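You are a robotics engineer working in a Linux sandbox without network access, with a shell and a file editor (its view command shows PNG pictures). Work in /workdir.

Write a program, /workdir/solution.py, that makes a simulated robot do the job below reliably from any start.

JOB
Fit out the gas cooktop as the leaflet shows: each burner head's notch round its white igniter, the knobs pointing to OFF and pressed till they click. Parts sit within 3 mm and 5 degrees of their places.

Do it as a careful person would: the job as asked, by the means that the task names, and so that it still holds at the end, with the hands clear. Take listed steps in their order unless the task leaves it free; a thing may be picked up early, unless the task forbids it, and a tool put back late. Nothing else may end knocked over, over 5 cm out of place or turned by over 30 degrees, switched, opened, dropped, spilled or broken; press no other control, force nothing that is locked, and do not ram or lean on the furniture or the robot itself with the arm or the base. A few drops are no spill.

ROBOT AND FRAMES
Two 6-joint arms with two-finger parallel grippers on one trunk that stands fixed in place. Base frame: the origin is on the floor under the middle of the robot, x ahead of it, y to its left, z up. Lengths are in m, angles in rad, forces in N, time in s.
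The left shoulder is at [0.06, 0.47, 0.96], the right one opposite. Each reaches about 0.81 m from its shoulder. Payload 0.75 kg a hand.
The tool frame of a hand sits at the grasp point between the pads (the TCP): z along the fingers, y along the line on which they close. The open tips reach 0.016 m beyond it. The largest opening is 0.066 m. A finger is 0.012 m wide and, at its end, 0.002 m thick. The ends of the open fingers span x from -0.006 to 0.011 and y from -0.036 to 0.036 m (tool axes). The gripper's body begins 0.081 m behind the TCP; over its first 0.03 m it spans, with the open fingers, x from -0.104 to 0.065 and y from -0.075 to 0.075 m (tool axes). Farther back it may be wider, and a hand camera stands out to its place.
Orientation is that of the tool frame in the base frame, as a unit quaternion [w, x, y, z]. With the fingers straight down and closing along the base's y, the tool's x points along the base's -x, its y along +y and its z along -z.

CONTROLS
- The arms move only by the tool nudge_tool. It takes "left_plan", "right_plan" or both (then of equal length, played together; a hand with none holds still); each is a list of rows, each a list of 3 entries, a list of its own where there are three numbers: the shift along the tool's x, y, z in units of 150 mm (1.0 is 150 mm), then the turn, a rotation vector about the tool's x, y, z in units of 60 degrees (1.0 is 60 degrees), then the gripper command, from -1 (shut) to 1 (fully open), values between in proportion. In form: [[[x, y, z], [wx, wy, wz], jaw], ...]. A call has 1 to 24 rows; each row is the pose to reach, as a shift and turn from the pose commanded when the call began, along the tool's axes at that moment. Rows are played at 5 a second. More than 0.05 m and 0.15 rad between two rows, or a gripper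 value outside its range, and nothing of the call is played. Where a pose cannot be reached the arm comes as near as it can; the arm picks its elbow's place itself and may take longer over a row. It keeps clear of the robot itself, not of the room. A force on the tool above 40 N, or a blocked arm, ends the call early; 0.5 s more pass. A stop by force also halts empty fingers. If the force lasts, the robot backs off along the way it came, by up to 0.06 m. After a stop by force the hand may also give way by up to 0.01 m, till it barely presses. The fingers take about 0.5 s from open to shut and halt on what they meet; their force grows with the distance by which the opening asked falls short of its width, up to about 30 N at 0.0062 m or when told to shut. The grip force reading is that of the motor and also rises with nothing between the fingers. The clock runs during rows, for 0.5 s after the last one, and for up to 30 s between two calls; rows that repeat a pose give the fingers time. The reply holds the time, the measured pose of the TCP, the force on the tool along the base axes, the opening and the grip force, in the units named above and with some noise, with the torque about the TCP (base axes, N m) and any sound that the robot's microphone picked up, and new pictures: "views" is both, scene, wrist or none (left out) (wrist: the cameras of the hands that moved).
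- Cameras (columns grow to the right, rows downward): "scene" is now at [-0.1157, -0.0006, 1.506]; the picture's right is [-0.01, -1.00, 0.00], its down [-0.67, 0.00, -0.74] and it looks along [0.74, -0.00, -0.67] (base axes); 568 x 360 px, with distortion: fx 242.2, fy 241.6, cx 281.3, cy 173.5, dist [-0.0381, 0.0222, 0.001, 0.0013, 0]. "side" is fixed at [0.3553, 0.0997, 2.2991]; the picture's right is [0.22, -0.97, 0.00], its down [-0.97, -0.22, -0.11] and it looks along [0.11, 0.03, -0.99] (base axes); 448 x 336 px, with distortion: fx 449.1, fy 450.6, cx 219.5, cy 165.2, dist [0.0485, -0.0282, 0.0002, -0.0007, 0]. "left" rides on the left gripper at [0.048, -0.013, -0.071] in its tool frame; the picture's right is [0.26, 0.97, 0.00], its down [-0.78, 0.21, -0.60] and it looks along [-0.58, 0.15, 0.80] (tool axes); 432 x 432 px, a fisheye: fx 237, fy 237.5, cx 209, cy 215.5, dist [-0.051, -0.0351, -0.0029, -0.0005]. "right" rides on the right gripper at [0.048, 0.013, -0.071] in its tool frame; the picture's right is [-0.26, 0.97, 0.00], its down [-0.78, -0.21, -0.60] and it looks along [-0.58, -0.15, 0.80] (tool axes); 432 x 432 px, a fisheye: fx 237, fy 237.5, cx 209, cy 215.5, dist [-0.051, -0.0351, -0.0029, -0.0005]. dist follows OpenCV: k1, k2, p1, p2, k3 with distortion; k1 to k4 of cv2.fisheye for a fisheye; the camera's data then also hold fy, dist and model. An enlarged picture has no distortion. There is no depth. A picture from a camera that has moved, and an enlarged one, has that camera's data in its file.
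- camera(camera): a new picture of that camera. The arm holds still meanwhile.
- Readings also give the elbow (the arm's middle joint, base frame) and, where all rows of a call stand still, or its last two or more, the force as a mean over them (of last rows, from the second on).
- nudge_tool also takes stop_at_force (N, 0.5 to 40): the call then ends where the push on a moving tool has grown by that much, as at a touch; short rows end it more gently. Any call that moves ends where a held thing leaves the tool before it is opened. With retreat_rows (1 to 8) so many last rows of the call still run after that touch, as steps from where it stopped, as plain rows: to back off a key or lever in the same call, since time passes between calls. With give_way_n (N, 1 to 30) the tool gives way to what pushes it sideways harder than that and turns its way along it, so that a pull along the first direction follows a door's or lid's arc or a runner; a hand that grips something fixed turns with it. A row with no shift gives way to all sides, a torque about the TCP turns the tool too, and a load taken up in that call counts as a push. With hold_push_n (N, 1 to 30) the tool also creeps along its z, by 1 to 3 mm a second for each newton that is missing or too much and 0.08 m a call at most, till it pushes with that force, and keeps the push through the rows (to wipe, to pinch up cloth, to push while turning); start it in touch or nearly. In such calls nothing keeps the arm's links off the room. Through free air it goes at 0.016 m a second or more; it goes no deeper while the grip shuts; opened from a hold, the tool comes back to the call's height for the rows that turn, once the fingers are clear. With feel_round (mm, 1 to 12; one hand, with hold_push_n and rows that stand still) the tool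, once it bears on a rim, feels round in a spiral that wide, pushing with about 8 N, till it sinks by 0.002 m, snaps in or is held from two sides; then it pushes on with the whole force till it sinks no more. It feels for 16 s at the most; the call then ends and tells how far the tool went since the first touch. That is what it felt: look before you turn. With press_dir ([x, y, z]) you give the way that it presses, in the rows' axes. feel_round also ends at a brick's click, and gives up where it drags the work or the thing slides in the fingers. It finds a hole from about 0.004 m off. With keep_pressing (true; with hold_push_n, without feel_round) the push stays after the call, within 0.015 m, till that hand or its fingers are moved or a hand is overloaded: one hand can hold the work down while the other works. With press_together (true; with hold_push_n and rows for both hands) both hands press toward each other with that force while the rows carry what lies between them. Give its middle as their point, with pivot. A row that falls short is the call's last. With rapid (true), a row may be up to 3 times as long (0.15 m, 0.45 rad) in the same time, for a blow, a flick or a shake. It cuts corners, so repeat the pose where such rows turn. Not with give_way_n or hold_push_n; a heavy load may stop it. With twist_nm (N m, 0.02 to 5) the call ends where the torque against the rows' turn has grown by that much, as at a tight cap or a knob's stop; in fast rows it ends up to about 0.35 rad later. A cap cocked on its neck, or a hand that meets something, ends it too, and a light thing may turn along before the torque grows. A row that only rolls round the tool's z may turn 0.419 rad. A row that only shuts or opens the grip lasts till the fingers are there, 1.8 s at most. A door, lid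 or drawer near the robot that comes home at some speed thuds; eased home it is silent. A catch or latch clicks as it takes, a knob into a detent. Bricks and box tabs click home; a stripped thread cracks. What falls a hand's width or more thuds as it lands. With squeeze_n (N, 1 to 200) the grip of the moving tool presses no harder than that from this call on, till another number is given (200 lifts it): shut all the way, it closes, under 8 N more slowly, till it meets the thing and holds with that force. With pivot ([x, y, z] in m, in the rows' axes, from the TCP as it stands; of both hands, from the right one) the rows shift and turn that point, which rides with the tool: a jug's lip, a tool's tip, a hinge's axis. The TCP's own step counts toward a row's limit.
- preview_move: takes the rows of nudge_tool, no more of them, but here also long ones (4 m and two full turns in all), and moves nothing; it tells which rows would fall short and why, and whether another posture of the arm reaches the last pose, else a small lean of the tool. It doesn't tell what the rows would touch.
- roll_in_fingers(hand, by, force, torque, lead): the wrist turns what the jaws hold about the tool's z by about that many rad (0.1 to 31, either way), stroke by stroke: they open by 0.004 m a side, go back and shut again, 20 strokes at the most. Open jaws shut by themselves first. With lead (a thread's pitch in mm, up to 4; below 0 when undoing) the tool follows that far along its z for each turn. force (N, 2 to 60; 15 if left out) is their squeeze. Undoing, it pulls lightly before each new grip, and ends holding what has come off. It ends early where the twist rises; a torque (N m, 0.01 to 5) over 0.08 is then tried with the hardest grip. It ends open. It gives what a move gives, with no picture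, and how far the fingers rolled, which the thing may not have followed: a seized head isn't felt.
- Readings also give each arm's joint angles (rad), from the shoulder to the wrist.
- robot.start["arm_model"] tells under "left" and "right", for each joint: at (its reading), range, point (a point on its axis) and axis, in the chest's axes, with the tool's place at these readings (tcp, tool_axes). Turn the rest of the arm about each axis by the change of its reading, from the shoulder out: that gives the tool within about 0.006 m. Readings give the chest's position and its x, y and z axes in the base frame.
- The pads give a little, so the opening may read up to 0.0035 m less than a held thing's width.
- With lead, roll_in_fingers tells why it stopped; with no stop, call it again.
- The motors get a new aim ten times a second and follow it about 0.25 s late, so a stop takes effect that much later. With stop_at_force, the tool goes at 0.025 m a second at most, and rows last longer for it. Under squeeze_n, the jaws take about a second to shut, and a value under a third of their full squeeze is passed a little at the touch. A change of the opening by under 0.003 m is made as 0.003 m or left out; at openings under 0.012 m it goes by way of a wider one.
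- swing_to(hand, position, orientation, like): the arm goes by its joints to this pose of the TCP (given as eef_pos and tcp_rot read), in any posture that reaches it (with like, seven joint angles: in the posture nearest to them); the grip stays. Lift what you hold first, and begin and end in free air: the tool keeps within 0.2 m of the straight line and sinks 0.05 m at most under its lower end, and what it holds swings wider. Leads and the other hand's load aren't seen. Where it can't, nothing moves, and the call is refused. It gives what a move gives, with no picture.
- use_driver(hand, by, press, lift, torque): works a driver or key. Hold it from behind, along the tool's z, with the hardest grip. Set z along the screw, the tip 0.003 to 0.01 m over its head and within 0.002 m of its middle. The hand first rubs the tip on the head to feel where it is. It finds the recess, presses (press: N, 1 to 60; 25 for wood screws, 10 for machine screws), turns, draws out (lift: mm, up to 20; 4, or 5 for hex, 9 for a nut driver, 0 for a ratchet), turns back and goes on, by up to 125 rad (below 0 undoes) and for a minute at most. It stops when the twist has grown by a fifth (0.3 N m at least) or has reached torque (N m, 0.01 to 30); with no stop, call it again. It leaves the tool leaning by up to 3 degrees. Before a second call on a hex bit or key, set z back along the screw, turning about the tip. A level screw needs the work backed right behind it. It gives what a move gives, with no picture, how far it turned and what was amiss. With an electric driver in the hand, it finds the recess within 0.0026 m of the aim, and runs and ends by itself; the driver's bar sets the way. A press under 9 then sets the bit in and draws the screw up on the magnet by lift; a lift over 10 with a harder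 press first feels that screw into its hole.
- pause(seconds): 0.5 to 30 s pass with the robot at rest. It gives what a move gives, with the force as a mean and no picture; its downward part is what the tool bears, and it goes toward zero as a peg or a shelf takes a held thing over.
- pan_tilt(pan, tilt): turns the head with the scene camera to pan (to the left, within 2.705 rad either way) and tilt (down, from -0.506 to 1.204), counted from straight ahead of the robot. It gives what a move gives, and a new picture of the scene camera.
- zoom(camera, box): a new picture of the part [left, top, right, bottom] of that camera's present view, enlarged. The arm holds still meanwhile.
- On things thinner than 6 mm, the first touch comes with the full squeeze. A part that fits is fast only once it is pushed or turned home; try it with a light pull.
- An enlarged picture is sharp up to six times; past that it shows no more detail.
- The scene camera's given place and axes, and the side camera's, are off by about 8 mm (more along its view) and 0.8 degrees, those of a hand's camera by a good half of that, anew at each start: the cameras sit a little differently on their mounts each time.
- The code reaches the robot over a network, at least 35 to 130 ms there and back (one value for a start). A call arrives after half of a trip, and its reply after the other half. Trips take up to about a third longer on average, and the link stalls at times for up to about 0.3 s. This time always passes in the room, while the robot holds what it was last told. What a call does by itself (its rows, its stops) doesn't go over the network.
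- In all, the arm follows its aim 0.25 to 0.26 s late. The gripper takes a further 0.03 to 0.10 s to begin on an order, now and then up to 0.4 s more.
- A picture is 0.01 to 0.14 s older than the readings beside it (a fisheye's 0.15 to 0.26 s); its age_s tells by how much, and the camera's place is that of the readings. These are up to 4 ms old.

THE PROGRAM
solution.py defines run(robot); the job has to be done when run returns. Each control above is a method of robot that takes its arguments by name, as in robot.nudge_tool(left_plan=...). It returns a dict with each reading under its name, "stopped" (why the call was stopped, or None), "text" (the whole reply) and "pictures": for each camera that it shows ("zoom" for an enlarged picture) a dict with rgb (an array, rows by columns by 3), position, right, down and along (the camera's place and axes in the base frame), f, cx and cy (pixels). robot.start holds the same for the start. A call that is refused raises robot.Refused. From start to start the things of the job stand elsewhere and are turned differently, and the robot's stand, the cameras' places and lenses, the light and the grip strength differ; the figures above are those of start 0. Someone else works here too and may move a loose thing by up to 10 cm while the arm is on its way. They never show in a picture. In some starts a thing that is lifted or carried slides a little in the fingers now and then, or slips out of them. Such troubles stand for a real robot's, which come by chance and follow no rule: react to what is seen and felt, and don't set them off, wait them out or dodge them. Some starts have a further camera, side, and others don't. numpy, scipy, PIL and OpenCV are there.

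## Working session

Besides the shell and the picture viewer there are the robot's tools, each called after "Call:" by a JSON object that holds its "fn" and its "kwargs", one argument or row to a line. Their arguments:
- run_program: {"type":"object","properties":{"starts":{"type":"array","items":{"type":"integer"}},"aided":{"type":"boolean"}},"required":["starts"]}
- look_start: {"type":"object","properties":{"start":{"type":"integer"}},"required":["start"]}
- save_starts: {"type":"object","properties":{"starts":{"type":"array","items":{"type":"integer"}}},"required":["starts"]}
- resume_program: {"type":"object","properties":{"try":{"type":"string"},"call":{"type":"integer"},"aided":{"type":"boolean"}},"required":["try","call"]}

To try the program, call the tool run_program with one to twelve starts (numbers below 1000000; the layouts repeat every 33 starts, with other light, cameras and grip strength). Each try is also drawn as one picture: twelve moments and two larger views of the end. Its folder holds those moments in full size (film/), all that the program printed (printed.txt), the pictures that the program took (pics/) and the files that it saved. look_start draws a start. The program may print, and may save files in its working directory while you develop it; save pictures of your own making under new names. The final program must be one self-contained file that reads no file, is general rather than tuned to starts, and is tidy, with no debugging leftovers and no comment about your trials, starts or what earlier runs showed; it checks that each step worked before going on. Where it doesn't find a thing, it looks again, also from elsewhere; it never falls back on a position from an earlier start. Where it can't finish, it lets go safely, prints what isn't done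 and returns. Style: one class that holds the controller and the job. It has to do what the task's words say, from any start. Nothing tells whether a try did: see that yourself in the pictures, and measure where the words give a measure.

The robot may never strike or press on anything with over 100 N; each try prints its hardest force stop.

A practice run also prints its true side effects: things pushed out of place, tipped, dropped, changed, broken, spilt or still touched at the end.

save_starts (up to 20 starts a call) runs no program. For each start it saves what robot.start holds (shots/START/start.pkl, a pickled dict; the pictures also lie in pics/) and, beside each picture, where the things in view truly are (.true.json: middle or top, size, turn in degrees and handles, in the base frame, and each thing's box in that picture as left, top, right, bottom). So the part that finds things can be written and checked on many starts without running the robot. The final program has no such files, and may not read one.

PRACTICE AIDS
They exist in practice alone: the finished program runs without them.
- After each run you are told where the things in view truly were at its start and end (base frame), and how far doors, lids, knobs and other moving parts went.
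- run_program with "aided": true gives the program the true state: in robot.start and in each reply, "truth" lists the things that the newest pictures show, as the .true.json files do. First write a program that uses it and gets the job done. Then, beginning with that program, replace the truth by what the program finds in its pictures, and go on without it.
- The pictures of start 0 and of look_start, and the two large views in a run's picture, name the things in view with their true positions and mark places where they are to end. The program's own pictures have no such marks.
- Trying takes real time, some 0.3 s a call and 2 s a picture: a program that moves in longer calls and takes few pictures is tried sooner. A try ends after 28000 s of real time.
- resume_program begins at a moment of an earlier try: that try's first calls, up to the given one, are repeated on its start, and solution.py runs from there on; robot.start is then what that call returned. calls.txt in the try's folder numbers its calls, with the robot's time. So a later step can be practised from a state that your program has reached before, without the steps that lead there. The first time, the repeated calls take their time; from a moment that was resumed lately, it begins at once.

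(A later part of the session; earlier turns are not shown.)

```bash
cd /workdir; cat src/e_see.py
```

```text
    # ------------------------------------------------------------ the model of the table

    def pose_of(self, part):
        return self.hob @ part.pose if part.fitted else part.pose

    def obstacles(self, without=None):
        return [(COOKTOP.solids, self.hob)] + [
            (part.shape.solids, self.pose_of(part)) for part in self.parts
            if part is not without and part.pose is not None and not (self.held and part is self.held.part)]

    def height_map(self, margin, without=None, leaflet=True, more=()):
        """Top of whatever stands within the margin of each 2 mm cell; x from 0 to 1.1 m, y from -0.7 to 1.1 m."""
        heights = np.full((900, 550), self.hob[2, 3] - PLATE * MM, np.float32)
        heights[:, :90] = 0.84
        outlines = []
        for solids, T in self.obstacles(without) + [(LEAFLET, self.leaflet)] * leaflet + list(more):
            for is_box, x, y, a, b, _, high in solids:
                outline = np.array([(a * i, b * j, 0) for i, j in CORNERS]) if is_box else circle(b / MM, 0)[:, :3]
                loops = [outline] + ([outline * a / b] if a and not is_box else [])
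                outlines.append((T[2, 3] + high, [apply(T, loop + [x, y, 0])[:, :2] for loop in loops]))
        for top, loops in sorted(outlines, key=lambda item: item[0]):
            cv2.fillPoly(heights, [((loop + [0, 0.7]) * 8000).astype(np.int32) for loop in loops], float(top), shift=4)
        size = 2 * int(margin / 0.002) + 1
        return cv2.dilate(heights, cv2.getStructuringElement(cv2.MORPH_ELLIPSE, (size, size)))

    @staticmethod
    def clearance(heights, poses, points):
        """Least height of the points over the map, for each pose."""
        P = apply(poses, points)
        return (P[..., 2] - sample(heights, (P[..., :2] + [0, 0.7]) * 500)).min(-1)

    def resting_poses(self, part, around):
        """The poses in which a part would come to rest within 0.1 m of a pose, on whatever lies there."""
        shape, heights, poses = part.shape, self.height_map(0, part, False), []
        near = grid(span(0.102, 0.003), span(0.102, 0.003), span(12, 4) * DEG if shape is GRATE else [0.0])
        for x, y, yaw in (chunk.T for chunk in np.array_split(near, len(near) // 60 + 1)):
            T = shift(around[0, 3] + x, around[1, 3] + y)[:, None] @ TILTS @ turn('z', yaw_of(around) + yaw)[:, None]
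            T[..., 2, 3] = -self.clearance(heights, T, shape.bottom[::len(shape.bottom) // 120 + 1])
            poses.append(T[np.arange(len(T)), np.argmin(T[..., 2, 3] + 0.004 * (1 - T[..., 2, 2]), axis=1)])
        return np.vstack(poses)

    # ------------------------------------------------------------ the head camera

    def scene_view(self):
        """The whole table as one sharp picture, put together from four enlarged ones."""
        if self.scene is None:
            self.scene = self.call('pan_tilt', pan=0.23, tilt=0.8)['pictures']['scene']
        whole = make_view(self.scene, camera_pose(self.scene))
        corners = project(whole, grid([0.2, 0.92], [-0.52, 0.9], [TABLE]))
        low, high = np.maximum(corners.min(0), 0), np.minimum(corners.max(0), np.array(whole.valid.shape[::-1]) - 1)
        scale = 700 / self.scene['f']
        centre, size = (whole.centre - low) * scale, ((high - low) * scale).astype(int)
        mosaic = np.zeros((size[1], size[0], 3), np.uint8)
        for corner in grid([0, 0.48], [0, 0.48]):
            box_pixels = np.r_[low + corner * (high - low), low + (corner + 0.52) * (high - low)]
            tile = self.call('zoom', camera='scene', box=box_pixels.round().astype(int).tolist())['pictures']['zoom']
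            ratio = 700 / tile['f']
            warp = np.c_[np.eye(2) * ratio, centre - ratio * np.array([tile['cx'], tile['cy']])]
            cv2.warpAffine(np.asarray(tile['rgb'], np.uint8), warp, tuple(size.tolist()), mosaic, cv2.INTER_LINEAR,
                           cv2.BORDER_TRANSPARENT)
        view = make_view(dict(rgb=mosaic, f=700, cx=centre[0], cy=centre[1]), camera_pose(tile))
        view.blue = view.log[..., 2] - (view.log[..., 0] + view.log[..., 1]) / 2
        around = sample(view.blue, project(view, grid(np.linspace(0.36, 0.8, 40), np.linspace(-0.35, 0.7, 80), [TABLE])))
        view.blue -= np.percentile(around, 35)
        return view

    def hob_edges(self, view, T):
        """What shows of the cooktop at pose T, with the parts on it and in the hand in the way."""
        others = [(part.shape.solids, T @ part.pose) for part in self.parts if part.fitted]
        return visible_edges(view, COOKTOP, T, others + getattr(view, 'in_hand', []))

    def find_hob(self, view):
        """Looks for the cooktop anywhere in the head camera's view."""
        level = TABLE + PLATE * MM
        places = grid(np.arange(0.38, 0.8, 0.008), np.arange(-0.15, 0.45, 0.008), np.arange(0, 180, 3) * DEG)
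        rim = np.array([(x * a, y * b, 0) for x, y in ((120, 215), (120, 100), (120, 0), (0, 215)) for a, b in CORNERS])
        inner, outer = rim * MM, (rim + 45 * np.sign(rim) * (np.abs(rim) > 110)) * MM
        steel = np.clip(view.blue / 0.25, 0, 1)
        scores = np.concatenate([
            sample(steel, project(view, apply(T, inner))).mean(1) - sample(steel, project(view, apply(T, outer))).mean(1)
            for T in (flat(c[:, 0], c[:, 1], level, c[:, 2]) for c in np.array_split(places, 40))])
        x, y, yaw = places[np.argmax(scores)]
        near = grid(span(0.036, 0.003), span(0.027, 0.003), span(6, 1) * DEG)
        fits = []
        for side in (0, np.pi):
            poses = flat(x + near[:, 0], y + near[:, 1], level, yaw + side + near[:, 2])
            scores = sweep(view, self.hob_edges(view, poses[len(poses) // 2]), poses, 0.002)
            fits += [track(view, lambda T: self.hob_edges(view, T), poses[i], poses[i], [0.02] * 3 + [0.03] * 3,
                           (4, 4, 3, 2, 2, 2)) for i in np.argsort(-scores)[:2]]
        best = max(fits, key=lambda fit: fit.count)
        if best.support < 0.4:
            raise RuntimeError('the cooktop is not to be seen')
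        return best.pose

    @staticmethod
    def peaks(view, shape, poses, count):
        """The few poses, well apart, in which the shape's colour and edges suit the view best; each with its score."""
        if not view.fisheye:
            stuff = view.blue < -0.12 if shape.brass else view.blue > 0.14
            poses = poses[sample(stuff, project(view, apply(poses, shape.face))).mean(1) > 0.65]
        if not len(poses):
            return []
        edges = visible_edges(view, shape, flat(*poses[:, :3, 3].mean(0), yaw_of(poses[0])), edges=shape.plain)
        scores, found = sweep(view, edges, poses, 0.002), []
        for _ in range(count):
            found.append((scores.max(), poses[np.argmax(scores)]))
            scores[norm(poses[:, :2, 3] - found[-1][1][:2, 3], axis=1) < 0.015] = -1
        return found

    def table_peaks(self, view, shape):
        """Peaks for a shape that stands upright anywhere on the open table."""
        level, heights, found = self.hob[2, 3] - PLATE * MM, self.height_map(0), []
        step, yaws = (0.003, np.arange(0, 90, 3) * DEG) if shape is GRATE else (0.002, [0.0])
        for x, y in grid(np.arange(0.26, 0.9, 0.12), np.arange(-0.44, 0.9, 0.12)):
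            places = grid(x + span(0.06, step), y + span(0.06, step), yaws)
            places = places[sample(heights, (places[:, :2] + [0, 0.7]) * 500) < level + 0.03]
            found += self.peaks(view, shape, flat(places[:, 0], places[:, 1], level, places[:, 2]), 3)
        return found

    @staticmethod
    def fit_at(view, shape, T, others):
        """Fit of a shape that rests at about T, with a score; None if it would be mostly hidden there."""
        if len(visible_edges(view, shape, T, others)) <= 0.5 * len(visible_edges(view, shape, T)):
            return None
        spread = [0.005, 0.005, 0.002, 0.05, 0.05, 0.1] if tilt_of(T) > DEG else [0.005, 0.005, 0.0005, 0.002, 0.002, 0.1]
        for reaches in ((6, 4, 3) if view.fisheye else (3, 2), (2, 2)):
            T = best_turn(view, shape, T)
            fit = track(view, lambda T: visible_edges(view, shape, T, others), T, T, spread, reaches)
            T = fit.pose
        fit.shape = shape
        fit.score = fit.support + 0.5 * sweep(view, visible_edges(view, shape, T, others), T[None], 0.002)[0]
        return fit

    def candidates(self, view, shape, peaks):
        """Fits at the best of the peaks. Those count less where a hand's camera has looked in vain."""
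        fits, others = [], self.obstacles()
        for score, T in sorted(peaks, key=lambda peak: -peak[0]):
            if score < 0.15 or len(fits) == 7:
                break
            if all(norm(T[:2, 3] - fit.pose[:2, 3]) > 0.012 for fit in fits):
                fits += filter(None, [self.fit_at(view, shape, T, others)])
        for fit in fits:
            fit.score -= 0.2 * sum(name == shape.name and norm(fit.pose[:2, 3] - spot) < 0.012 for name, spot in self.decoys)
        return fits

    def assign(self, fits, parts):
        """Shares out the free spots that the fits lie on among the parts, so that they score best in all;
        a spot counts more for a part that was last near it."""
        spots = [part.pose[:2, 3] for part in self.parts if part.pose is not None and not part.fitted]
        taken, scores, best = len(spots), np.zeros((len(parts), len(self.parts) + len(fits))), {}
        for fit in sorted((fit for fit in fits if fit.score > 0.7), key=lambda fit: -fit.score):
            spots.append(fit.pose[:2, 3])
            spot = np.argmax(norm(np.array(spots) - spots[-1], axis=1) < 0.03)
            for index, part in enumerate(parts):
                score = fit.score - (0 if part.last is None else min(norm(fit.pose[:2, 3] - part.last[:2, 3]), 0.3))
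                if part.shape is fit.shape and spot >= taken and score > scores[index, spot]:
                    scores[index, spot], best[index, spot] = score, fit.pose
        for index, spot in zip(*linear_sum_assignment(-scores)):
            parts[index].pose = best.get((index, spot))

    def survey(self):
        """Finds the cooktop and all loose parts with the head camera, the arms out of the way."""
        view = self.scene_view()
        seen = self.find_hob(view)
        level = TABLE + PLATE * MM if self.hob is None else self.hob[2, 3]
        upright = seen if self.hob is None else self.scene_fix @ seen
        self.hob = flat(*upright[:2, 3], level, yaw_of(upright))
        self.scene_fix = self.hob @ inv(seen)
        view.pose = self.scene_fix @ view.pose
        if self.leaflet is None:
            self.leaflet = flat(*self.hob[:3, 3], 0)
        for part in self.parts:
            if part.pose is not None and not part.fitted:
                fit = self.fit_at(view, part.shape, part.pose, self.obstacles(part))
                if fit and fit.score < 0.7:
                    part.pose, part.last = None, part.pose
        missing, fits = [part for part in self.parts if part.pose is None], []
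        for shape in {part.shape.name: part.shape for part in missing}.values():
            fits += self.candidates(view, shape, self.table_peaks(view, shape))
        for part in missing:
            if part.last is not None:
                fits += self.candidates(view, part.shape, self.peaks(view, part.shape, self.resting_poses(part, part.last), 7))
        self.assign(fits, missing)
        self.pair_up()

    def pair_up(self):
        """Of two like parts, the one farther left is for the place farther left."""
        for a, b in zip(self.parts[::2], self.parts[1::2]):
            if a.shape is b.shape and not (a.fitted or b.fitted or a.pose is None or b.pose is None):
                if (a.pose[1, 3] > b.pose[1, 3]) != (self.hob[0, 0] > 0):
                    a.pose, b.pose = b.pose, a.pose

    # ------------------------------------------------------------ the hand cameras

    def hand_view(self, hand, picture=None, reading=None):
        """The hand camera's view, with the fingers blanked out."""
        picture = picture or self.call('camera', camera=hand)['pictures'][hand]
        tool = self.rejoint(hand, self.read_pose(hand) if reading is None else reading, self.offsets[hand])
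        view = make_view(picture, tool @ self.mount[hand])
        view.tool, view.in_hand = tool, []
        fingers = np.zeros_like(view.valid)
        for points in finger_points(self.opening(hand)):
            cv2.fillConvexPoly(fingers, cv2.convexHull(project(view, apply(tool, points)).astype(np.int32)), 1)
        view.valid &= 1 - cv2.dilate(fingers, np.ones((7, 7), np.uint8))
        return view

    def find_mount(self, hand, shots):
        """Place of the camera on the gripper, from the outline of the open fingers."""
        picture, reading = shots[0]
        view = make_view(dict(picture, rgb=np.mean([shot[0]['rgb'] for shot in shots], 0)),
                         inv(reading) @ camera_pose(picture))
        edges, poses = finger_edges(self.opening(hand)), shift(*grid(*[span(0.0165, 0.0015)] * 3).T)
        normals = image_normals(view, edges[:, :3], edges[:, 3:6])[1] * 3 * edges[:, 6:]
        pixels, grey = project(view, apply(poses, edges[:, :3])), view.log.mean(2)
        contrast = np.clip(sample(grey, pixels + normals) - sample(grey, pixels - normals), -0.7, 0.7).mean(1)
        fit = track(view, lambda T: edges, poses[np.argmax(contrast)], np.eye(4), [0.01] * 6)
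        self.mount[hand] = inv(fit.pose) @ view.pose if fit.support > 0.6 else view.pose

    def spot_hob(self, view):
        """The cooktop in the view of a hand camera whose direction is not yet known well."""
        angles = grid(span(8.4, 0.6), span(8.4, 0.6), span(9, 1.5)) * DEG
        turns = np.tile(np.eye(4), (len(angles), 1, 1))
        turns[:, :3, :3] = Rotation.from_rotvec(angles).as_matrix()
        poses = view.pose @ turns @ inv(view.pose) @ self.hob
        scores = sweep(view, self.hob_edges(view, self.hob), poses, 0.002)
        return max((track(view, lambda T: self.hob_edges(view, T), poses[i], poses[i], [0.02] * 3 + [0.1] * 3,
                          (8, 6, 6, 4, 3, 2, 2)) for i in np.argsort(-scores)[:3]), key=lambda fit: fit.count)

    def calibrate(self):
        """The joint readings are off by fixed angles. Finds them from views of the cooktop in several postures.
        The table is then known to reach as far as the things on it."""
        sightings = []
        for hand in HANDS:
            azimuth, distance = azimuth_of(hand, self.hob[:3, 3]), distance_of(hand, self.hob[:3, 3])
            shots = []
            for aside, back, z, lean, yaw, roll in ((-0.1, 0.0, 0.93, -0.1, 0, -1.1), (-0.2, 0.08, 0.91, 0.25, 0.45, 0),
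                                                    (0, 0.2, 0.89, 0.5, 0, 0.2), (0.2, 0.1, 0.91, 0.25, -0.45, 0),
                                                    (0.08, 0.02, 0.93, 0, 0, 1.1)):
                backs, leans = grid(np.arange(-0.1, 0.45, 0.01), np.arange(-0.2, 0.7, 0.05)).T
                poses = flat(*SHOULDER[hand][:2], z, azimuth + aside) @ shift(distance - backs) @ aim(yaw, leans, roll)
                cost = np.abs(backs - back) + 0.3 * np.abs(leans - lean) + (joint_room(inverse(hand, poses)) < 0.1)
                self.travel(hand, poses[np.argmin(cost)])
                shots.append((self.call('camera', camera=hand)['pictures'][hand], self.read_pose(hand)))
            self.park(hand)
            self.find_mount(hand, shots)
            for picture, reading in shots:
                view = self.hand_view(hand, picture, reading)
                fit = self.spot_hob(view)
                if fit.support > 0.7 and fit.count > 50:
                    spread = inv(fit.weight) + np.diag(np.square([0.0007] * 3 + [0.002] * 3))
                    sightings.append((HANDS.index(hand), reading, inv(reading) @ fit.pose, np.linalg.cholesky(spread)))

        def residuals(x):
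            hob, offsets = self.hob @ flat(*x[:4]), x[4:].reshape(2, 6)
            misses = [np.linalg.solve(spread, untwist(inv(self.rejoint(HANDS[i], reading, offsets[i]) @ seen) @ hob))
                      for i, reading, seen, spread in sightings]
            return np.r_[np.ravel(misses), x / ([0.02, 0.02, 0.01, 0.05] + [0.02, 0.01, 0.01, 0.08, 0.02, 0.08] * 2)]

        if min(sum(s[0] == i for s in sightings) for i in (0, 1)) < 2:
            raise RuntimeError('a hand camera does not show the cooktop')
        x = least_squares(residuals, np.zeros(16), loss='soft_l1', x_scale=0.01).x
        self.offsets = dict(zip(HANDS, x[4:].reshape(2, 6)))
        change = self.hob @ flat(*x[:4]) @ inv(self.hob)
        self.hob, self.scene_fix, self.leaflet = change @ self.hob, change @ self.scene_fix, change @ self.leaflet
        self.hob_home = self.hob
        for part in self.parts:
            if part.pose is not None:
                part.pose = change @ part.pose
        standing = [apply(part.pose, part.shape.sole) for part in self.parts if part.pose is not None]
        self.table = Delaunay(np.vstack(standing + [apply(self.hob, COOKTOP.edges[:, :3])])[:, :2])

    def locate_hob(self, view):
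        """The cooktop's pose as this view shows it."""
        spread = [0.004, 0.004, 0.002, 0.004, 0.004, 0.015]
        fit = track(view, lambda T: self.hob_edges(view, T), self.hob, self.hob, spread)
        if fit.support < 0.75:
            near = grid(span(0.021, 0.0015), span(0.021, 0.0015), span(4.5, 0.75) * DEG)
            poses = self.hob @ flat(near[:, 0], near[:, 1], 0, near[:, 2])
            T = poses[np.argmax(sweep(view, self.hob_edges(view, self.hob), poses, 0.0015))]
            fit = max(fit, track(view, lambda T: self.hob_edges(view, T), T, T, spread), key=lambda f: f.support)
        if fit.support < 0.55:
            raise RuntimeError('the cooktop is not where it was')
        self.hob = flat(*fit.pose[:2, 3], self.hob[2, 3], yaw_of(fit.pose))
        return fit

    def locate_part(self, view, part, expected, wide, askew=False):
        """Fit of a part that rests within so far of the expected pose; askew, it may also be propped up there."""
        shape = part.shape
        others = [(solids, T) for solids, T in self.obstacles(part) if norm(T[:2, 3] - expected[:2, 3]) < 0.3]
        level, free = [0.01, 0.01, 0.001, 0.004, 0.004, 0.1], [0.01, 0.01, 0.003, 0.1, 0.1, 0.1]

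        def fit_from(start, spread):
            T = start
            if shape.mark is not None:
                T = track(view, lambda T: visible_edges(view, shape, T, others, shape.plain), T, T, spread, (5, 3)).pose
                T = best_turn(view, shape, T)
            return track(view, lambda T: visible_edges(view, shape, T, others), T,
                         start @ turn('z', yaw_of(inv(start) @ T)), spread, (5, 4, 3, 2, 2, 2), blur=shape.blur)

        def lowest(T):
            return T[2, 3] - shape.radius * np.sin(tilt_of(T))

        near = grid(span(wide, 0.0015), span(wide, 0.0015), span(6, 1.5) * DEG if shape is GRATE else [0.0])
        poses = expected @ flat(near[:, 0], near[:, 1], 0, near[:, 2])
        best = poses[np.argmax(sweep(view, visible_edges(view, shape, expected, others, shape.plain), poses, 0.002))]
        fits = [fit_from(expected, level), fit_from(best, level)]
        enough = max(fit.support for fit in fits) + 0.03 + 3 * shape.blur
        if askew:
            around = turn('z', np.arange(6) * np.pi / 3)
            propped = around @ shift(-0.002, 0, 0.003) @ turn('y', -0.003 / shape.radius) @ inv(around)
            for start in (expected, best, best @ shift(z=shape.depth), *expected @ propped):
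                fit = fit_from(start, free)
                if fit.support > enough and (self.held or lowest(fit.pose) > lowest(expected) - 0.004):
                    fits.append(fit)
        return max(fits, key=lambda fit: fit.support)

    def look_for(self, part):
        """Looks for a part with a hand's camera: where it was last, then round the cooktop."""
        stations = self.leaflet @ shift(*np.array([(30, 320), (30, -320), (-170, 270), (-170, 90), (-170, -90), (-170, -270)]).T * MM)
        for around in [part.last] * (part.last is not None) + list(stations):
            point = np.r_[around[:2, 3], self.hob[2, 3]]
            hand = min(HANDS, key=lambda hand: distance_of(hand, point))
            poses = shift(*point) @ aim(azimuth_of(hand, point), np.arange(0, 55, 5) * DEG) @ shift(z=-0.13)
            pose = poses[np.argmax(np.minimum(joint_room(inverse(hand, poses)), 0.1))]
            self.park(HANDS[hand == 'left'])
            self.travel(hand, within_reach(hand, pose), MAX_OPENING)
            view = self.hand_view(hand)
            self.assign(self.candidates(view, part.shape, self.peaks(view, part.shape, self.resting_poses(part, around), 7)), [part])
            if part.pose is not None:
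                return
        raise RuntimeError(f'the {part.shape.name} is not to be seen')

    def locate_held(self, view):
        """Fit of the part in the fingers; it may have slid on the pads or swung about the line on which they close."""
        shape, grip = self.held.part.shape, self.held.grip
        expected = view.tool @ grip
        others = [(solids, T) for solids, T in self.obstacles() if norm(T[:2, 3] - expected[:2, 3]) < 0.2]

        def fit_from(T, reaches):
            return track(view, lambda T: visible_edges(view, shape, T, others), T, T,
                         [0.0015, 0.0007, 0.001, 0.01, 0.02, 0.02], reaches, grip[:3, :3], shape.blur)

        slides = grid(span(24, 3) * DEG, span(0.008, 0.002), span(0.008, 0.002))
        pad = view.tool @ shift(0.003, 0, 0.011)
        poses = pad @ shift(slides[:, 1], 0, slides[:, 2]) @ turn('y', slides[:, 0]) @ inv(pad) @ expected
        scores = sweep(view, visible_edges(view, shape, expected), poses, 0.0015) - 0.1 * np.abs(slides[:, 0])
        fit = fit_from(expected, (4, 3, 3, 2, 2))
        for other in (fit_from(expected, (8, 6, 4, 3, 2, 2)), fit_from(poses[np.argmax(scores)], (6, 4, 3, 2, 2))):
            fit = other if other.support > fit.support + 0.08 else fit
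        if fit.support > 0.45:
            self.held.grip = inv(view.tool) @ fit.pose
        view.in_hand = [(shape.solids, view.tool @ self.held.grip)]
        return fit
```

```bash
cd /workdir; cat src/c_parts.py src/f_plan.py
```

```text
# ---------------------------------------------------------------- the things, in mm
# The cooktop's origin is the middle of its plate; x points away from the knobs, y toward the large burner.
# A part's origin is the middle of its foot; x points along a head's notch and a knob's white line.

TABLE = 0.74
PLATE = 46
BURNERS = {'large': (28, 118), 'small': (28, -118)}
STEMS = ((-99.8, 45), (-99.8, -45))
LEG = 77.9
CORNERS = [(1, 1), (-1, 1), (-1, -1), (1, -1)]


def cooktop_shape():
    sockets = [tube(5.8, 9.2, 0, 3.9, x + a * LEG, y + b * LEG) for x, y in BURNERS.values() for a, b in CORNERS]
    black = sockets + [tube(0, 10.9, 0, 4.3, x, y) for x, y in STEMS]
    solids = black + [box(134.8, 229.6, -PLATE, -1.4), box(131, 226, -1.4, 0)] + [tube(0, 3, 0, 21.5, x, y) for x, y in STEMS]
    edges = [black_edges(solid, 20) for solid in black]
    rim = [(134.8 * a, 229.6 * b, -1.4) for a, b in CORNERS]
    edges += [line(rim[i - 1], rim[i], 16) for i in range(4)]
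    for (x, y), radius in zip(BURNERS.values(), (29.5, 24.5)):
        solids += [tube(0, 34, 0, 4, x, y), tube(11.7, radius, 0, 15.5, x, y), tube(0, 2, 0, 28.5, x + 5 - radius, y)]
    return Record(name='cooktop', solids=solids, outlined=black, edges=np.vstack(edges))


def underside(solids, room):
    """Points all over the lower faces of the solids, with so much room under those that bear nothing."""
    points = []
    for is_box, x, y, a, b, low, _ in solids / np.r_[1, np.full(6, MM)]:
        low = max(low - room, 0)
        if is_box:
            points += [(x + i, y + j, low) for i, j in grid(span(a, min(a, 8)), span(b, min(b, 8)))]
        else:
            points += [p for r in np.linspace(b, a, int((b - a) / 8) + 1) for p in circle(r, low, x, y, 4 + int(r))[:, :3] / MM]
    return np.array(points) * MM


def part_shape(name, solids, edges, face, holds, **more):
    """Face: points on its top. Mark: the edges that tell its turn. Period: the turn after which it is the same,
    0 if round. Pegs: the points that have to meet their holes. Depth: how far they sink in. Clear: the height
    at which it passes over its place. Reach: how far from the shoulder that place may be."""
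    shape = Record(name=name, solids=solids, outlined=solids, face=face[:, :3], mark=None, period=0.0, brass=False,
                   pegs=np.zeros((1, 3)), radius=max(np.hypot(s[1], s[2]) + s[4] for s in solids),
                   height=max(s[6] for s in solids), holds=np.array([h[0] for h in holds]),
                   effort=np.array([h[1] for h in holds]), sole=underside(solids, 4), bottom=underside(solids, 0),
                   weight=0.0, reach=1.0, blur=0.002)
    vars(shape).update(more)
    shape.plain = np.vstack(edges)
    shape.edges = shape.plain if shape.mark is None else np.vstack([shape.plain, shape.mark])
    return shape


def pinch(point, orientation):
    """Tool pose that has the point between the pads, 5 mm from the tips."""
    return shift(*np.array(point) * MM) @ orientation @ shift(-0.003, 0, -0.011)


def disc_holds(lowest, avoid=()):
    """Holds across the diameter, with the tips no lower than that, each with a cost."""
    holds = []
    for azimuth in np.arange(0, 360, 15):
        if any(abs(wrap(azimuth + 90 - angle, 180)) < 25 for angle in avoid):
            continue
        for lean in np.array([-18, -9, 0, 9, 17, 24, 30, 35, 40, 45, 49]) * DEG:
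            z = lowest + 5 * (np.cos(lean) + abs(np.sin(lean)))
            holds.append((pinch((0, 0, z), aim(azimuth * DEG, lean)), 6 * lean ** 2 + 3 * max(0, -lean)))
    return holds


def ring_shape():
    solids = [tube(34.7, 56, 1.3, 3), tube(56.5, 59, 4, 8), tube(59, 61.5, 8, 12.6), tube(61.2, 64.2, 12.6, 14.2)]
    edges = [circle(64.2, z, count=64, shows=GLOSSY) for z in (12.6, 14.2)] + [circle(61.2, 14.2), circle(55.7, 3)]
    edges += [circle(34.7, z, shows=GLOSSY) for z in (1.3, 3)]
    holds = [(turn('z', azimuth * DEG) @ pinch((-60.3, 0, 10), aim(0, 27 * DEG, roll * DEG)), 0.0)
             for azimuth in np.arange(0, 360, 15) for roll in (-90, 90)]
    return part_shape('drip ring', solids, edges, circle(46, 3.5, count=12), holds, width=0.003, opening=0.022,
                      squeeze=30, depth=0.005, clear=0.028, reach=0.745)


def head_shape(size, radius):
    solids = [tube(14.4, radius, 17.3, 23.6), tube(0, radius, 10, 17.3), tube(0, 11, 0, 10)]
    edges = [circle(radius, 23.6), circle(14.4, 24), circle(14.4, 17.3), circle(7.8, 17.3, count=32),
             circle(radius, 17), circle(radius, 10, shows=GLOSSY)]
    notch = [(radius - 0.5, 4.1, 24), (radius - 8.2, 4.1, 24), (radius - 8.2, -4.1, 24), (radius - 0.5, -4.1, 24)]
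    return part_shape(size + ' burner head', solids, edges, circle(19, 24, count=12), disc_holds(12.5, [0]),
                      mark=np.vstack([line(a, b, 6) for a, b in zip(notch, notch[1:])]), period=2 * np.pi, brass=True,
                      pegs=np.array([(0, 0, 0), (radius - 5, 0, 10)]) * MM, width=2 * radius * MM,
                      opening=MAX_OPENING, squeeze=20, depth=0.0096, clear=0.013, reach=0.71)


def cap_shape(size, radius):
    solids = [tube(0, radius, 5.8, 12.6), tube(0, 13.5, 0, 5.8)]
    edges = [circle(radius, 5.8, count=64, shows=GLOSSY), circle(radius, 12.6, count=64)]
    return part_shape(size + ' burner cap', solids, edges, circle(radius - 6, 12, count=12), disc_holds(4.5),
                      width=2 * radius * MM, opening=MAX_OPENING, squeeze=14, depth=0.006, clear=0.007, height=0.014,
                      blur=0.025)


def grate_shape():
    frame = [box(82.2, 3.85, 37.4, 45.5, 0, side * LEG) for side in (1, -1)]
    frame += [box(3.85, 82.2, 37.4, 45.5, side * LEG, 0) for side in (1, -1)]
    prongs = [box(29.5, 3.07, 42.1, 51, side * 52.1, 0) for side in (1, -1)]
    prongs += [box(3.07, 29.5, 42.1, 51, 0, side * 52.1) for side in (1, -1)]
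    legs = [tube(0, 4.17, 0, 37.4, a * LEG, b * LEG) for a, b in CORNERS]
    edges = [black_edges(bar, 14) for bar in frame] + [black_edges(bar, 8) for bar in prongs]
    edges += [black_edges(leg, 8) for leg in legs] + [flanks(4.17, 0, 37.4, a * LEG, b * LEG) for a, b in CORNERS]
    face = np.array([(a * x, b * y, 44) for a, b in CORNERS for x, y in ((LEG, 40), (40, LEG), (50, 0), (0, 50))])
    holds = [(turn('z', quarter * np.pi / 2) @ pinch((-29, 0, 46), aim(0, lean * DEG)), 6 * (lean * DEG) ** 2)
             for quarter in range(4) for lean in (0, 9, 17, 24, 30, 35, 40, 45, 50)]
    return part_shape('grate', frame + prongs + legs, edges, face * MM, holds, period=np.pi / 2, radius=0.116,
                      pegs=np.array([(a * LEG, b * LEG, 0) for a, b in CORNERS]) * MM, width=0.006, opening=0.026,
                      squeeze=200, depth=0.0035, clear=0.004, weight=0.5, reach=0.66)


def handle_shape(holds, width, opening):
    """Holds by which something is drawn along without being lifted."""
    return Record(holds=np.array([h[0] for h in holds]), effort=np.array([h[1] for h in holds]), width=width,
                  opening=opening, clear=0.0, weight=0.0)


def bezel_shape():
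    edges = [circle(23.45, 7.6), circle(11.5, 7.6)] + [circle(r, 0.2, count=20, shows=GLOSSY) for r in (11.5, 23.45)]
    return part_shape('bezel', [tube(11.5, 23.45, 0.2, 7.6)], edges, circle(17, 8, count=12), disc_holds(1.2),
                      width=0.047, opening=0.062, squeeze=14, depth=0.005, clear=0.030, blur=0.006)


def knob_shape():
    edges = [circle(16.9, 23.4, shows=GLOSSY), circle(18, 0, shows=GLOSSY)]
    stripe = [(15, 1.75, 24.5), (1.7, 1.75, 24.5), (1.7, -1.75, 24.5), (15, -1.75, 24.5)]
    mark = np.vstack([line(a, b, count) for a, b, count in zip(stripe, stripe[1:], (10, 2, 10))])
    return part_shape('knob', [tube(0, 16.9, 0, 23.4), tube(0, 18, 0, 1)], edges, circle(10, 24, count=12),
                      disc_holds(9, [0]), mark=mark, period=2 * np.pi, width=0.035, opening=0.052, squeeze=200,
                      depth=0.0135, clear=0.018, height=0.025)


COOKTOP, RING, GRATE, BEZEL, KNOB = cooktop_shape(), ring_shape(), grate_shape(), bezel_shape(), knob_shape()
HEADS = {'large': head_shape('large', 29.7), 'small': head_shape('small', 24.7)}
CAPS = {'large': cap_shape('large', 30), 'small': cap_shape('small', 25)}
STEM_HANDLE, BURNER_HANDLE = handle_shape(disc_holds(9), 0.006, 0.026), handle_shape(disc_holds(6), 0.049, MAX_OPENING)
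FRAME_HANDLE = handle_shape([(turn('z', quarter * np.pi / 2) @ pinch((-42, side * LEG, 42), aim(0, lean * DEG)), lean / 20)
                             for quarter in range(4) for side in (1, -1) for lean in (17, 30, 40, 47)], 0.008, 0.026)
LEAFLET = [box(60, 250, -PLATE, top, front + 60, 15) for front, top in ((165, 5), (190, 60), (220, 130), (255, 220))]

# The leaflet's steps: the part, and its place as x, y, z and turn on the cooktop.
STEPS = ([(RING, (*BURNERS[size], 0, 0)) for size in BURNERS]
         + [(HEADS[size], (*BURNERS[size], 6, 180)) for size in BURNERS]
         + [(CAPS[size], (*BURNERS[size], 24, 0)) for size in BURNERS]
         + [(GRATE, (*BURNERS[size], 0, 0)) for size in BURNERS]
         + [(BEZEL, (*stem, 0, 0)) for stem in STEMS] + [(KNOB, (*stem, 8, 0)) for stem in STEMS])

# A finger, from the line on which the tips meet: its pointed end and its root, as convex hulls.
FINGER = [np.array([(8, 0, 16), (-2, 0, 16), (8, 1.6, 16), (-2, 1.6, 16), (17, 21.5, -28), (-25, 6, -50),
                    (10, 3, -35), (-20, 30, -50)]) * MM,
          np.array([(16, 3, -30), (16, 32, -30), (22, 3, -40), (22, 32, -40), (20, 3, -60), (20, 45, -60),
                    (-35, 6, -66), (-35, 45, -66)]) * MM]


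def finger_tips(opening):
    return np.array([(0.003, side * opening / 2, 0.016) for side in (1, -1)])


def finger_points(opening):
    """Points all through the hulls of both fingers, in the tool frame."""
    share = np.linspace(0, 1, 6)[:, None, None, None]
    filled = [(hull[:, None] * share + hull * (1 - share)).reshape(-1, 3) for hull in FINGER]
    return [(points + [0, opening / 2, 0]) * [1, side, 1] for points in filled for side in (1, -1)]


def finger_edges(opening):
    edges = []
    for side in (1, -1):
        y = opening / 2 / MM - 0.1
        back, tip, far = (8, side * (y + 1.6), 15.8), (8, side * y, 15.8), (-1.9, side * y, 15.8)
        outline = np.vstack([line((15.1, side * (y + 17.6), -20), back, 20), line(tip, far, 12),
                             line(far, (-21.6, side * (y + 5.5), -40), 20)])
        outline[:, 6] = side
        edges.append(outline)
    return np.vstack(edges)


def hand_points(opening):
    """Points on the outside of the fingers, and on the gripper's body with its camera."""
    fingers = [(x, side * (opening / 2 / MM + y), z) for side in (1, -1)
               for z, xs, ys in ((16, (-2, 3, 8), (0, 1.6)), (6, (-5, 10), (0, 6)), (-10, (-11, 13), (2, 13)),
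                                 (-30, (-18, 18), (4, 30)), (-60, (-28, 22), (4, 45))) for x in xs for y in ys]
    body = [(x, y, z) for x in (-104, -60, -20, 20) for y in (-75, -40, 0, 40, 75) for z in (-81, -111)
            if x > -100 or abs(y) < 50]
    body += [(x, y, z) for x, z in ((40, -64), (66, -78)) for y in (-30, -10, 10, 30)]
    return np.array(fingers) * MM, np.array(body) * MM

    # ------------------------------------------------------------ planning

    def goal_poses(self, part):
        """The poses in which a part is in its place."""
        return self.hob @ part.place @ turn('z', np.arange(0, 6.28, part.shape.period or 15 * DEG))

    def rate(self, hand, shape, poses, maps, wanted=slice(None), seating=False):
        """Cost of each hold on a part at each of the poses; infinite where the arm falls short or would touch."""
        tools = poses[:, None] @ shape.holds[wanted]
        q = inverse(hand, np.array([tools, shift(z=shape.clear + 0.02) @ tools]))
        room = joint_room(q).min(0)
        strain = shoulder_strain(hand, tools, poses[:, None], shape.weight)
        usable = (room > 0) & (strain < MAX_STRAIN) & (tools[..., 1, 3] - HAND * tools[..., 1, 2] > -0.47)
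        fingers, body = hand_points(shape.opening)
        fingers = fingers[fingers[:, 2] < (0.01 if seating else 0.02)]
        tight = [self.clearance(heights, tools[usable], points) for heights, points in zip(maps, (fingers, body, fingers))]
        cost = np.full(room.shape, np.inf)
        cost[usable] = (0.25 / (room[usable] + 0.06) + 0.6 * q[0][usable][:, 3] ** 2 + 0.05 * q[0][usable][:, 5] ** 2
                        + np.where((tight[0] > -0.0005) & (tight[1] > 0.008), 0, np.inf)
                        + 1.5 * (tight[2] < -0.0005) + 1.0 * (tight[1] < 0.02) + 40 * np.maximum(strain[usable] - 0.9, 0))
        full = np.full((len(poses), len(shape.holds)), np.inf)
        full[:, wanted] = cost + shape.effort[wanted] / 2
        return full

    def maps_without(self, part, more=(), care=1.0):
        """Height maps with the margins that the fingers need, that the gripper's body needs and that is welcome."""
        return [self.height_map(care * margin, part, more=more) for margin in (0.003, 0.01, 0.009)]

    def free_spots(self, part, heights, hands, briefly=True):
        """Poses in which a part can be put down, in groups that differ only in their turn; those that the hands
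        reach best come first. Briefly, it may also lie on the cooktop's plate."""
        shape, plate = part.shape, self.hob[2, 3]
        spots = grid(np.arange(0.26, 0.85, 0.01), np.arange(-0.4, 0.8, 0.01))
        spots = spots[np.argsort(np.max([np.abs(distance_of(hand, spots) - 0.42) for hand in hands], 0))]
        feet, groups = circle(0.7 * shape.radius / MM, 0, count=12)[:, :2], []
        for spot in np.vstack([part.pose[:2, 3], spots]):
            if len(groups) == 30:
                break
            if any(norm(spot - group[0, :2, 3]) < 0.018 for group in groups):
                continue
            raised = briefly and shape is not GRATE and (np.abs(apply(inv(self.hob), np.r_[spot, 0][None])[0, :2]) < [0.105, 0.2]).all()
            pose = flat(*spot, plate if raised else plate - PLATE * MM, yaw_of(part.pose))
            if (raised or self.table.find_simplex(spot + feet).min() >= 0) and self.clearance(heights, pose, shape.sole) > -0.001:
                groups.append(pose @ turn('z', np.arange(0, 360, 15) * DEG))
        return groups

    @staticmethod
    def cheapest(action, part, hand, shape, poses, costs):
        where, hold = np.unravel_index(np.argmin(costs), costs.shape)
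        return Record(action=action, cost=costs[where, hold], part=part, hand=hand, index=hold, hold=shape.holds[hold],
                      target=poses[where])

    def plan(self, part, keep_free=(), care=1.0):
        """The cheapest next move toward a part's place: right there, or to where it can be taken anew. With solids
        whose room is to be kept free, it is only set aside."""
        shape, goals, maps = part.shape, self.goal_poses(part), self.maps_without(part, care=care)
        take = {hand: self.rate(hand, shape, part.pose[None], maps)[0] for hand in HANDS}
        give = {hand: 1.5 * self.rate(hand, shape, goals, maps, seating=True) for hand in HANDS}
        if self.held:
            points = np.vstack(hand_points(shape.opening))
            apart = apply(part.pose @ shape.holds, points)[..., 1].min(1) - apply(self.tool('right'), points)[:, 1].max()
            return self.cheapest(self.seat, part, 'left', shape, goals,
                                 take['left'] + give['left'] + np.where(apart > 0.008, 0, np.inf))
        moves = [self.cheapest(self.seat, part, hand, shape, goals, take[hand] + give[hand]) for hand in HANDS]
        if shape is GRATE:
            moves += self.grate_detours(part, take, give, maps)
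        elif keep_free:
            onward = give['left'].min(0) if np.isfinite(give['left']).any() else shape.effort
            moves = moves[:1] + self.stopovers(part, take, {'left': onward}, self.maps_without(part, keep_free), False)
            moves[0].cost = np.inf
        elif min(move.cost for move in moves) > min(give[hand].min() for hand in HANDS) + 6 or tilt_of(part.pose) > 6 * DEG:
            for move in moves:
                move.cost += 20 * (tilt_of(part.pose) > 6 * DEG)
            moves += self.stopovers(part, take, {hand: give[hand].min(0) for hand in HANDS}, maps)
        move = min(moves, key=lambda move: move.cost)
        return self.plan(part, care=0.3) if np.isinf(move.cost) and care == 1 and not keep_free else move

    def stopovers(self, part, take, onward, maps, briefly=True):
        """Moves to free spots, given the cost of each hold where the part lies and at its place."""
        shape, moves = part.shape, []
        hands = {min(costs, key=lambda hand: costs[hand].min()) for costs in (take, onward)}
        for poses in self.free_spots(part, maps[2], hands, briefly):
            wanted = {hand: np.isfinite(np.minimum(take[hand], onward.get(hand, np.inf))) for hand in HANDS}
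            there = {hand: self.rate(hand, shape, poses, maps, wanted[hand]) for hand in HANDS}
            rest = np.min([(there[hand] + onward[hand]).min(1) for hand in onward], 0)[:, None]
            moves += [self.cheapest(self.put_down, part, hand, shape, poses, 0.6 * (take[hand] + there[hand]) + rest + 3)
                      for hand in HANDS]
        return moves

    def grate_detours(self, part, take, give, maps):
        """The right hand may pass a grate to the left one, and either may first slide it to where it can be lifted."""
        meetings = flat(0.38, 0, self.hob[2, 3] + 0.04, np.arange(4) * np.pi / 2)
        facing = (meetings[:, None] @ GRATE.holds)[..., 1, 2] > 0.69
        offer = self.rate('right', GRATE, meetings, maps) + np.where(facing, 30, np.inf)
        moves = [self.cheapest(self.pass_over, part, 'right', GRATE, meetings, take['right'] + offer)]
        if part.pose[2, 3] < self.hob[2, 3] - 0.03:
            for hand, onward in zip(HANDS, (give['left'].min(0), offer.min(0))):
                length, angle = grid(np.arange(0, 0.16, 0.015), span(40, 10) * DEG).T
                way = np.outer(toward_shoulder(hand, part.pose[:3, 3]), length)
                poses, halfway = (shift(*way * share) @ part.pose @ turn('z', angle * share) for share in (1, 0.5))
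                touching = np.minimum(*(self.clearance(maps[0], T, GRATE.sole) for T in (poses, halfway))) < -0.001
                rest = (self.rate(hand, GRATE, poses, maps) + onward).min(1) + 10 * length + 4 * angle ** 2 + 20 * touching
                costs = self.rate(hand, FRAME_HANDLE, poses, maps) + self.rate(hand, FRAME_HANDLE, part.pose[None], maps)
                moves.append(self.cheapest(self.slide, part, hand, FRAME_HANDLE, poses, costs / 2 + rest[:, None] + 60))
        return moves

    def next_part(self):
        """The leaflet's first part that is not yet fitted; of a pair, the one whose place is nearer."""
        for pair in zip(self.parts[::2], self.parts[1::2]):
            left_over = [part for part in pair if not part.fitted]
            if left_over:
                return min(left_over, key=lambda part: distance_of('left', (self.hob @ part.place)[:3, 3]))
        return None
```

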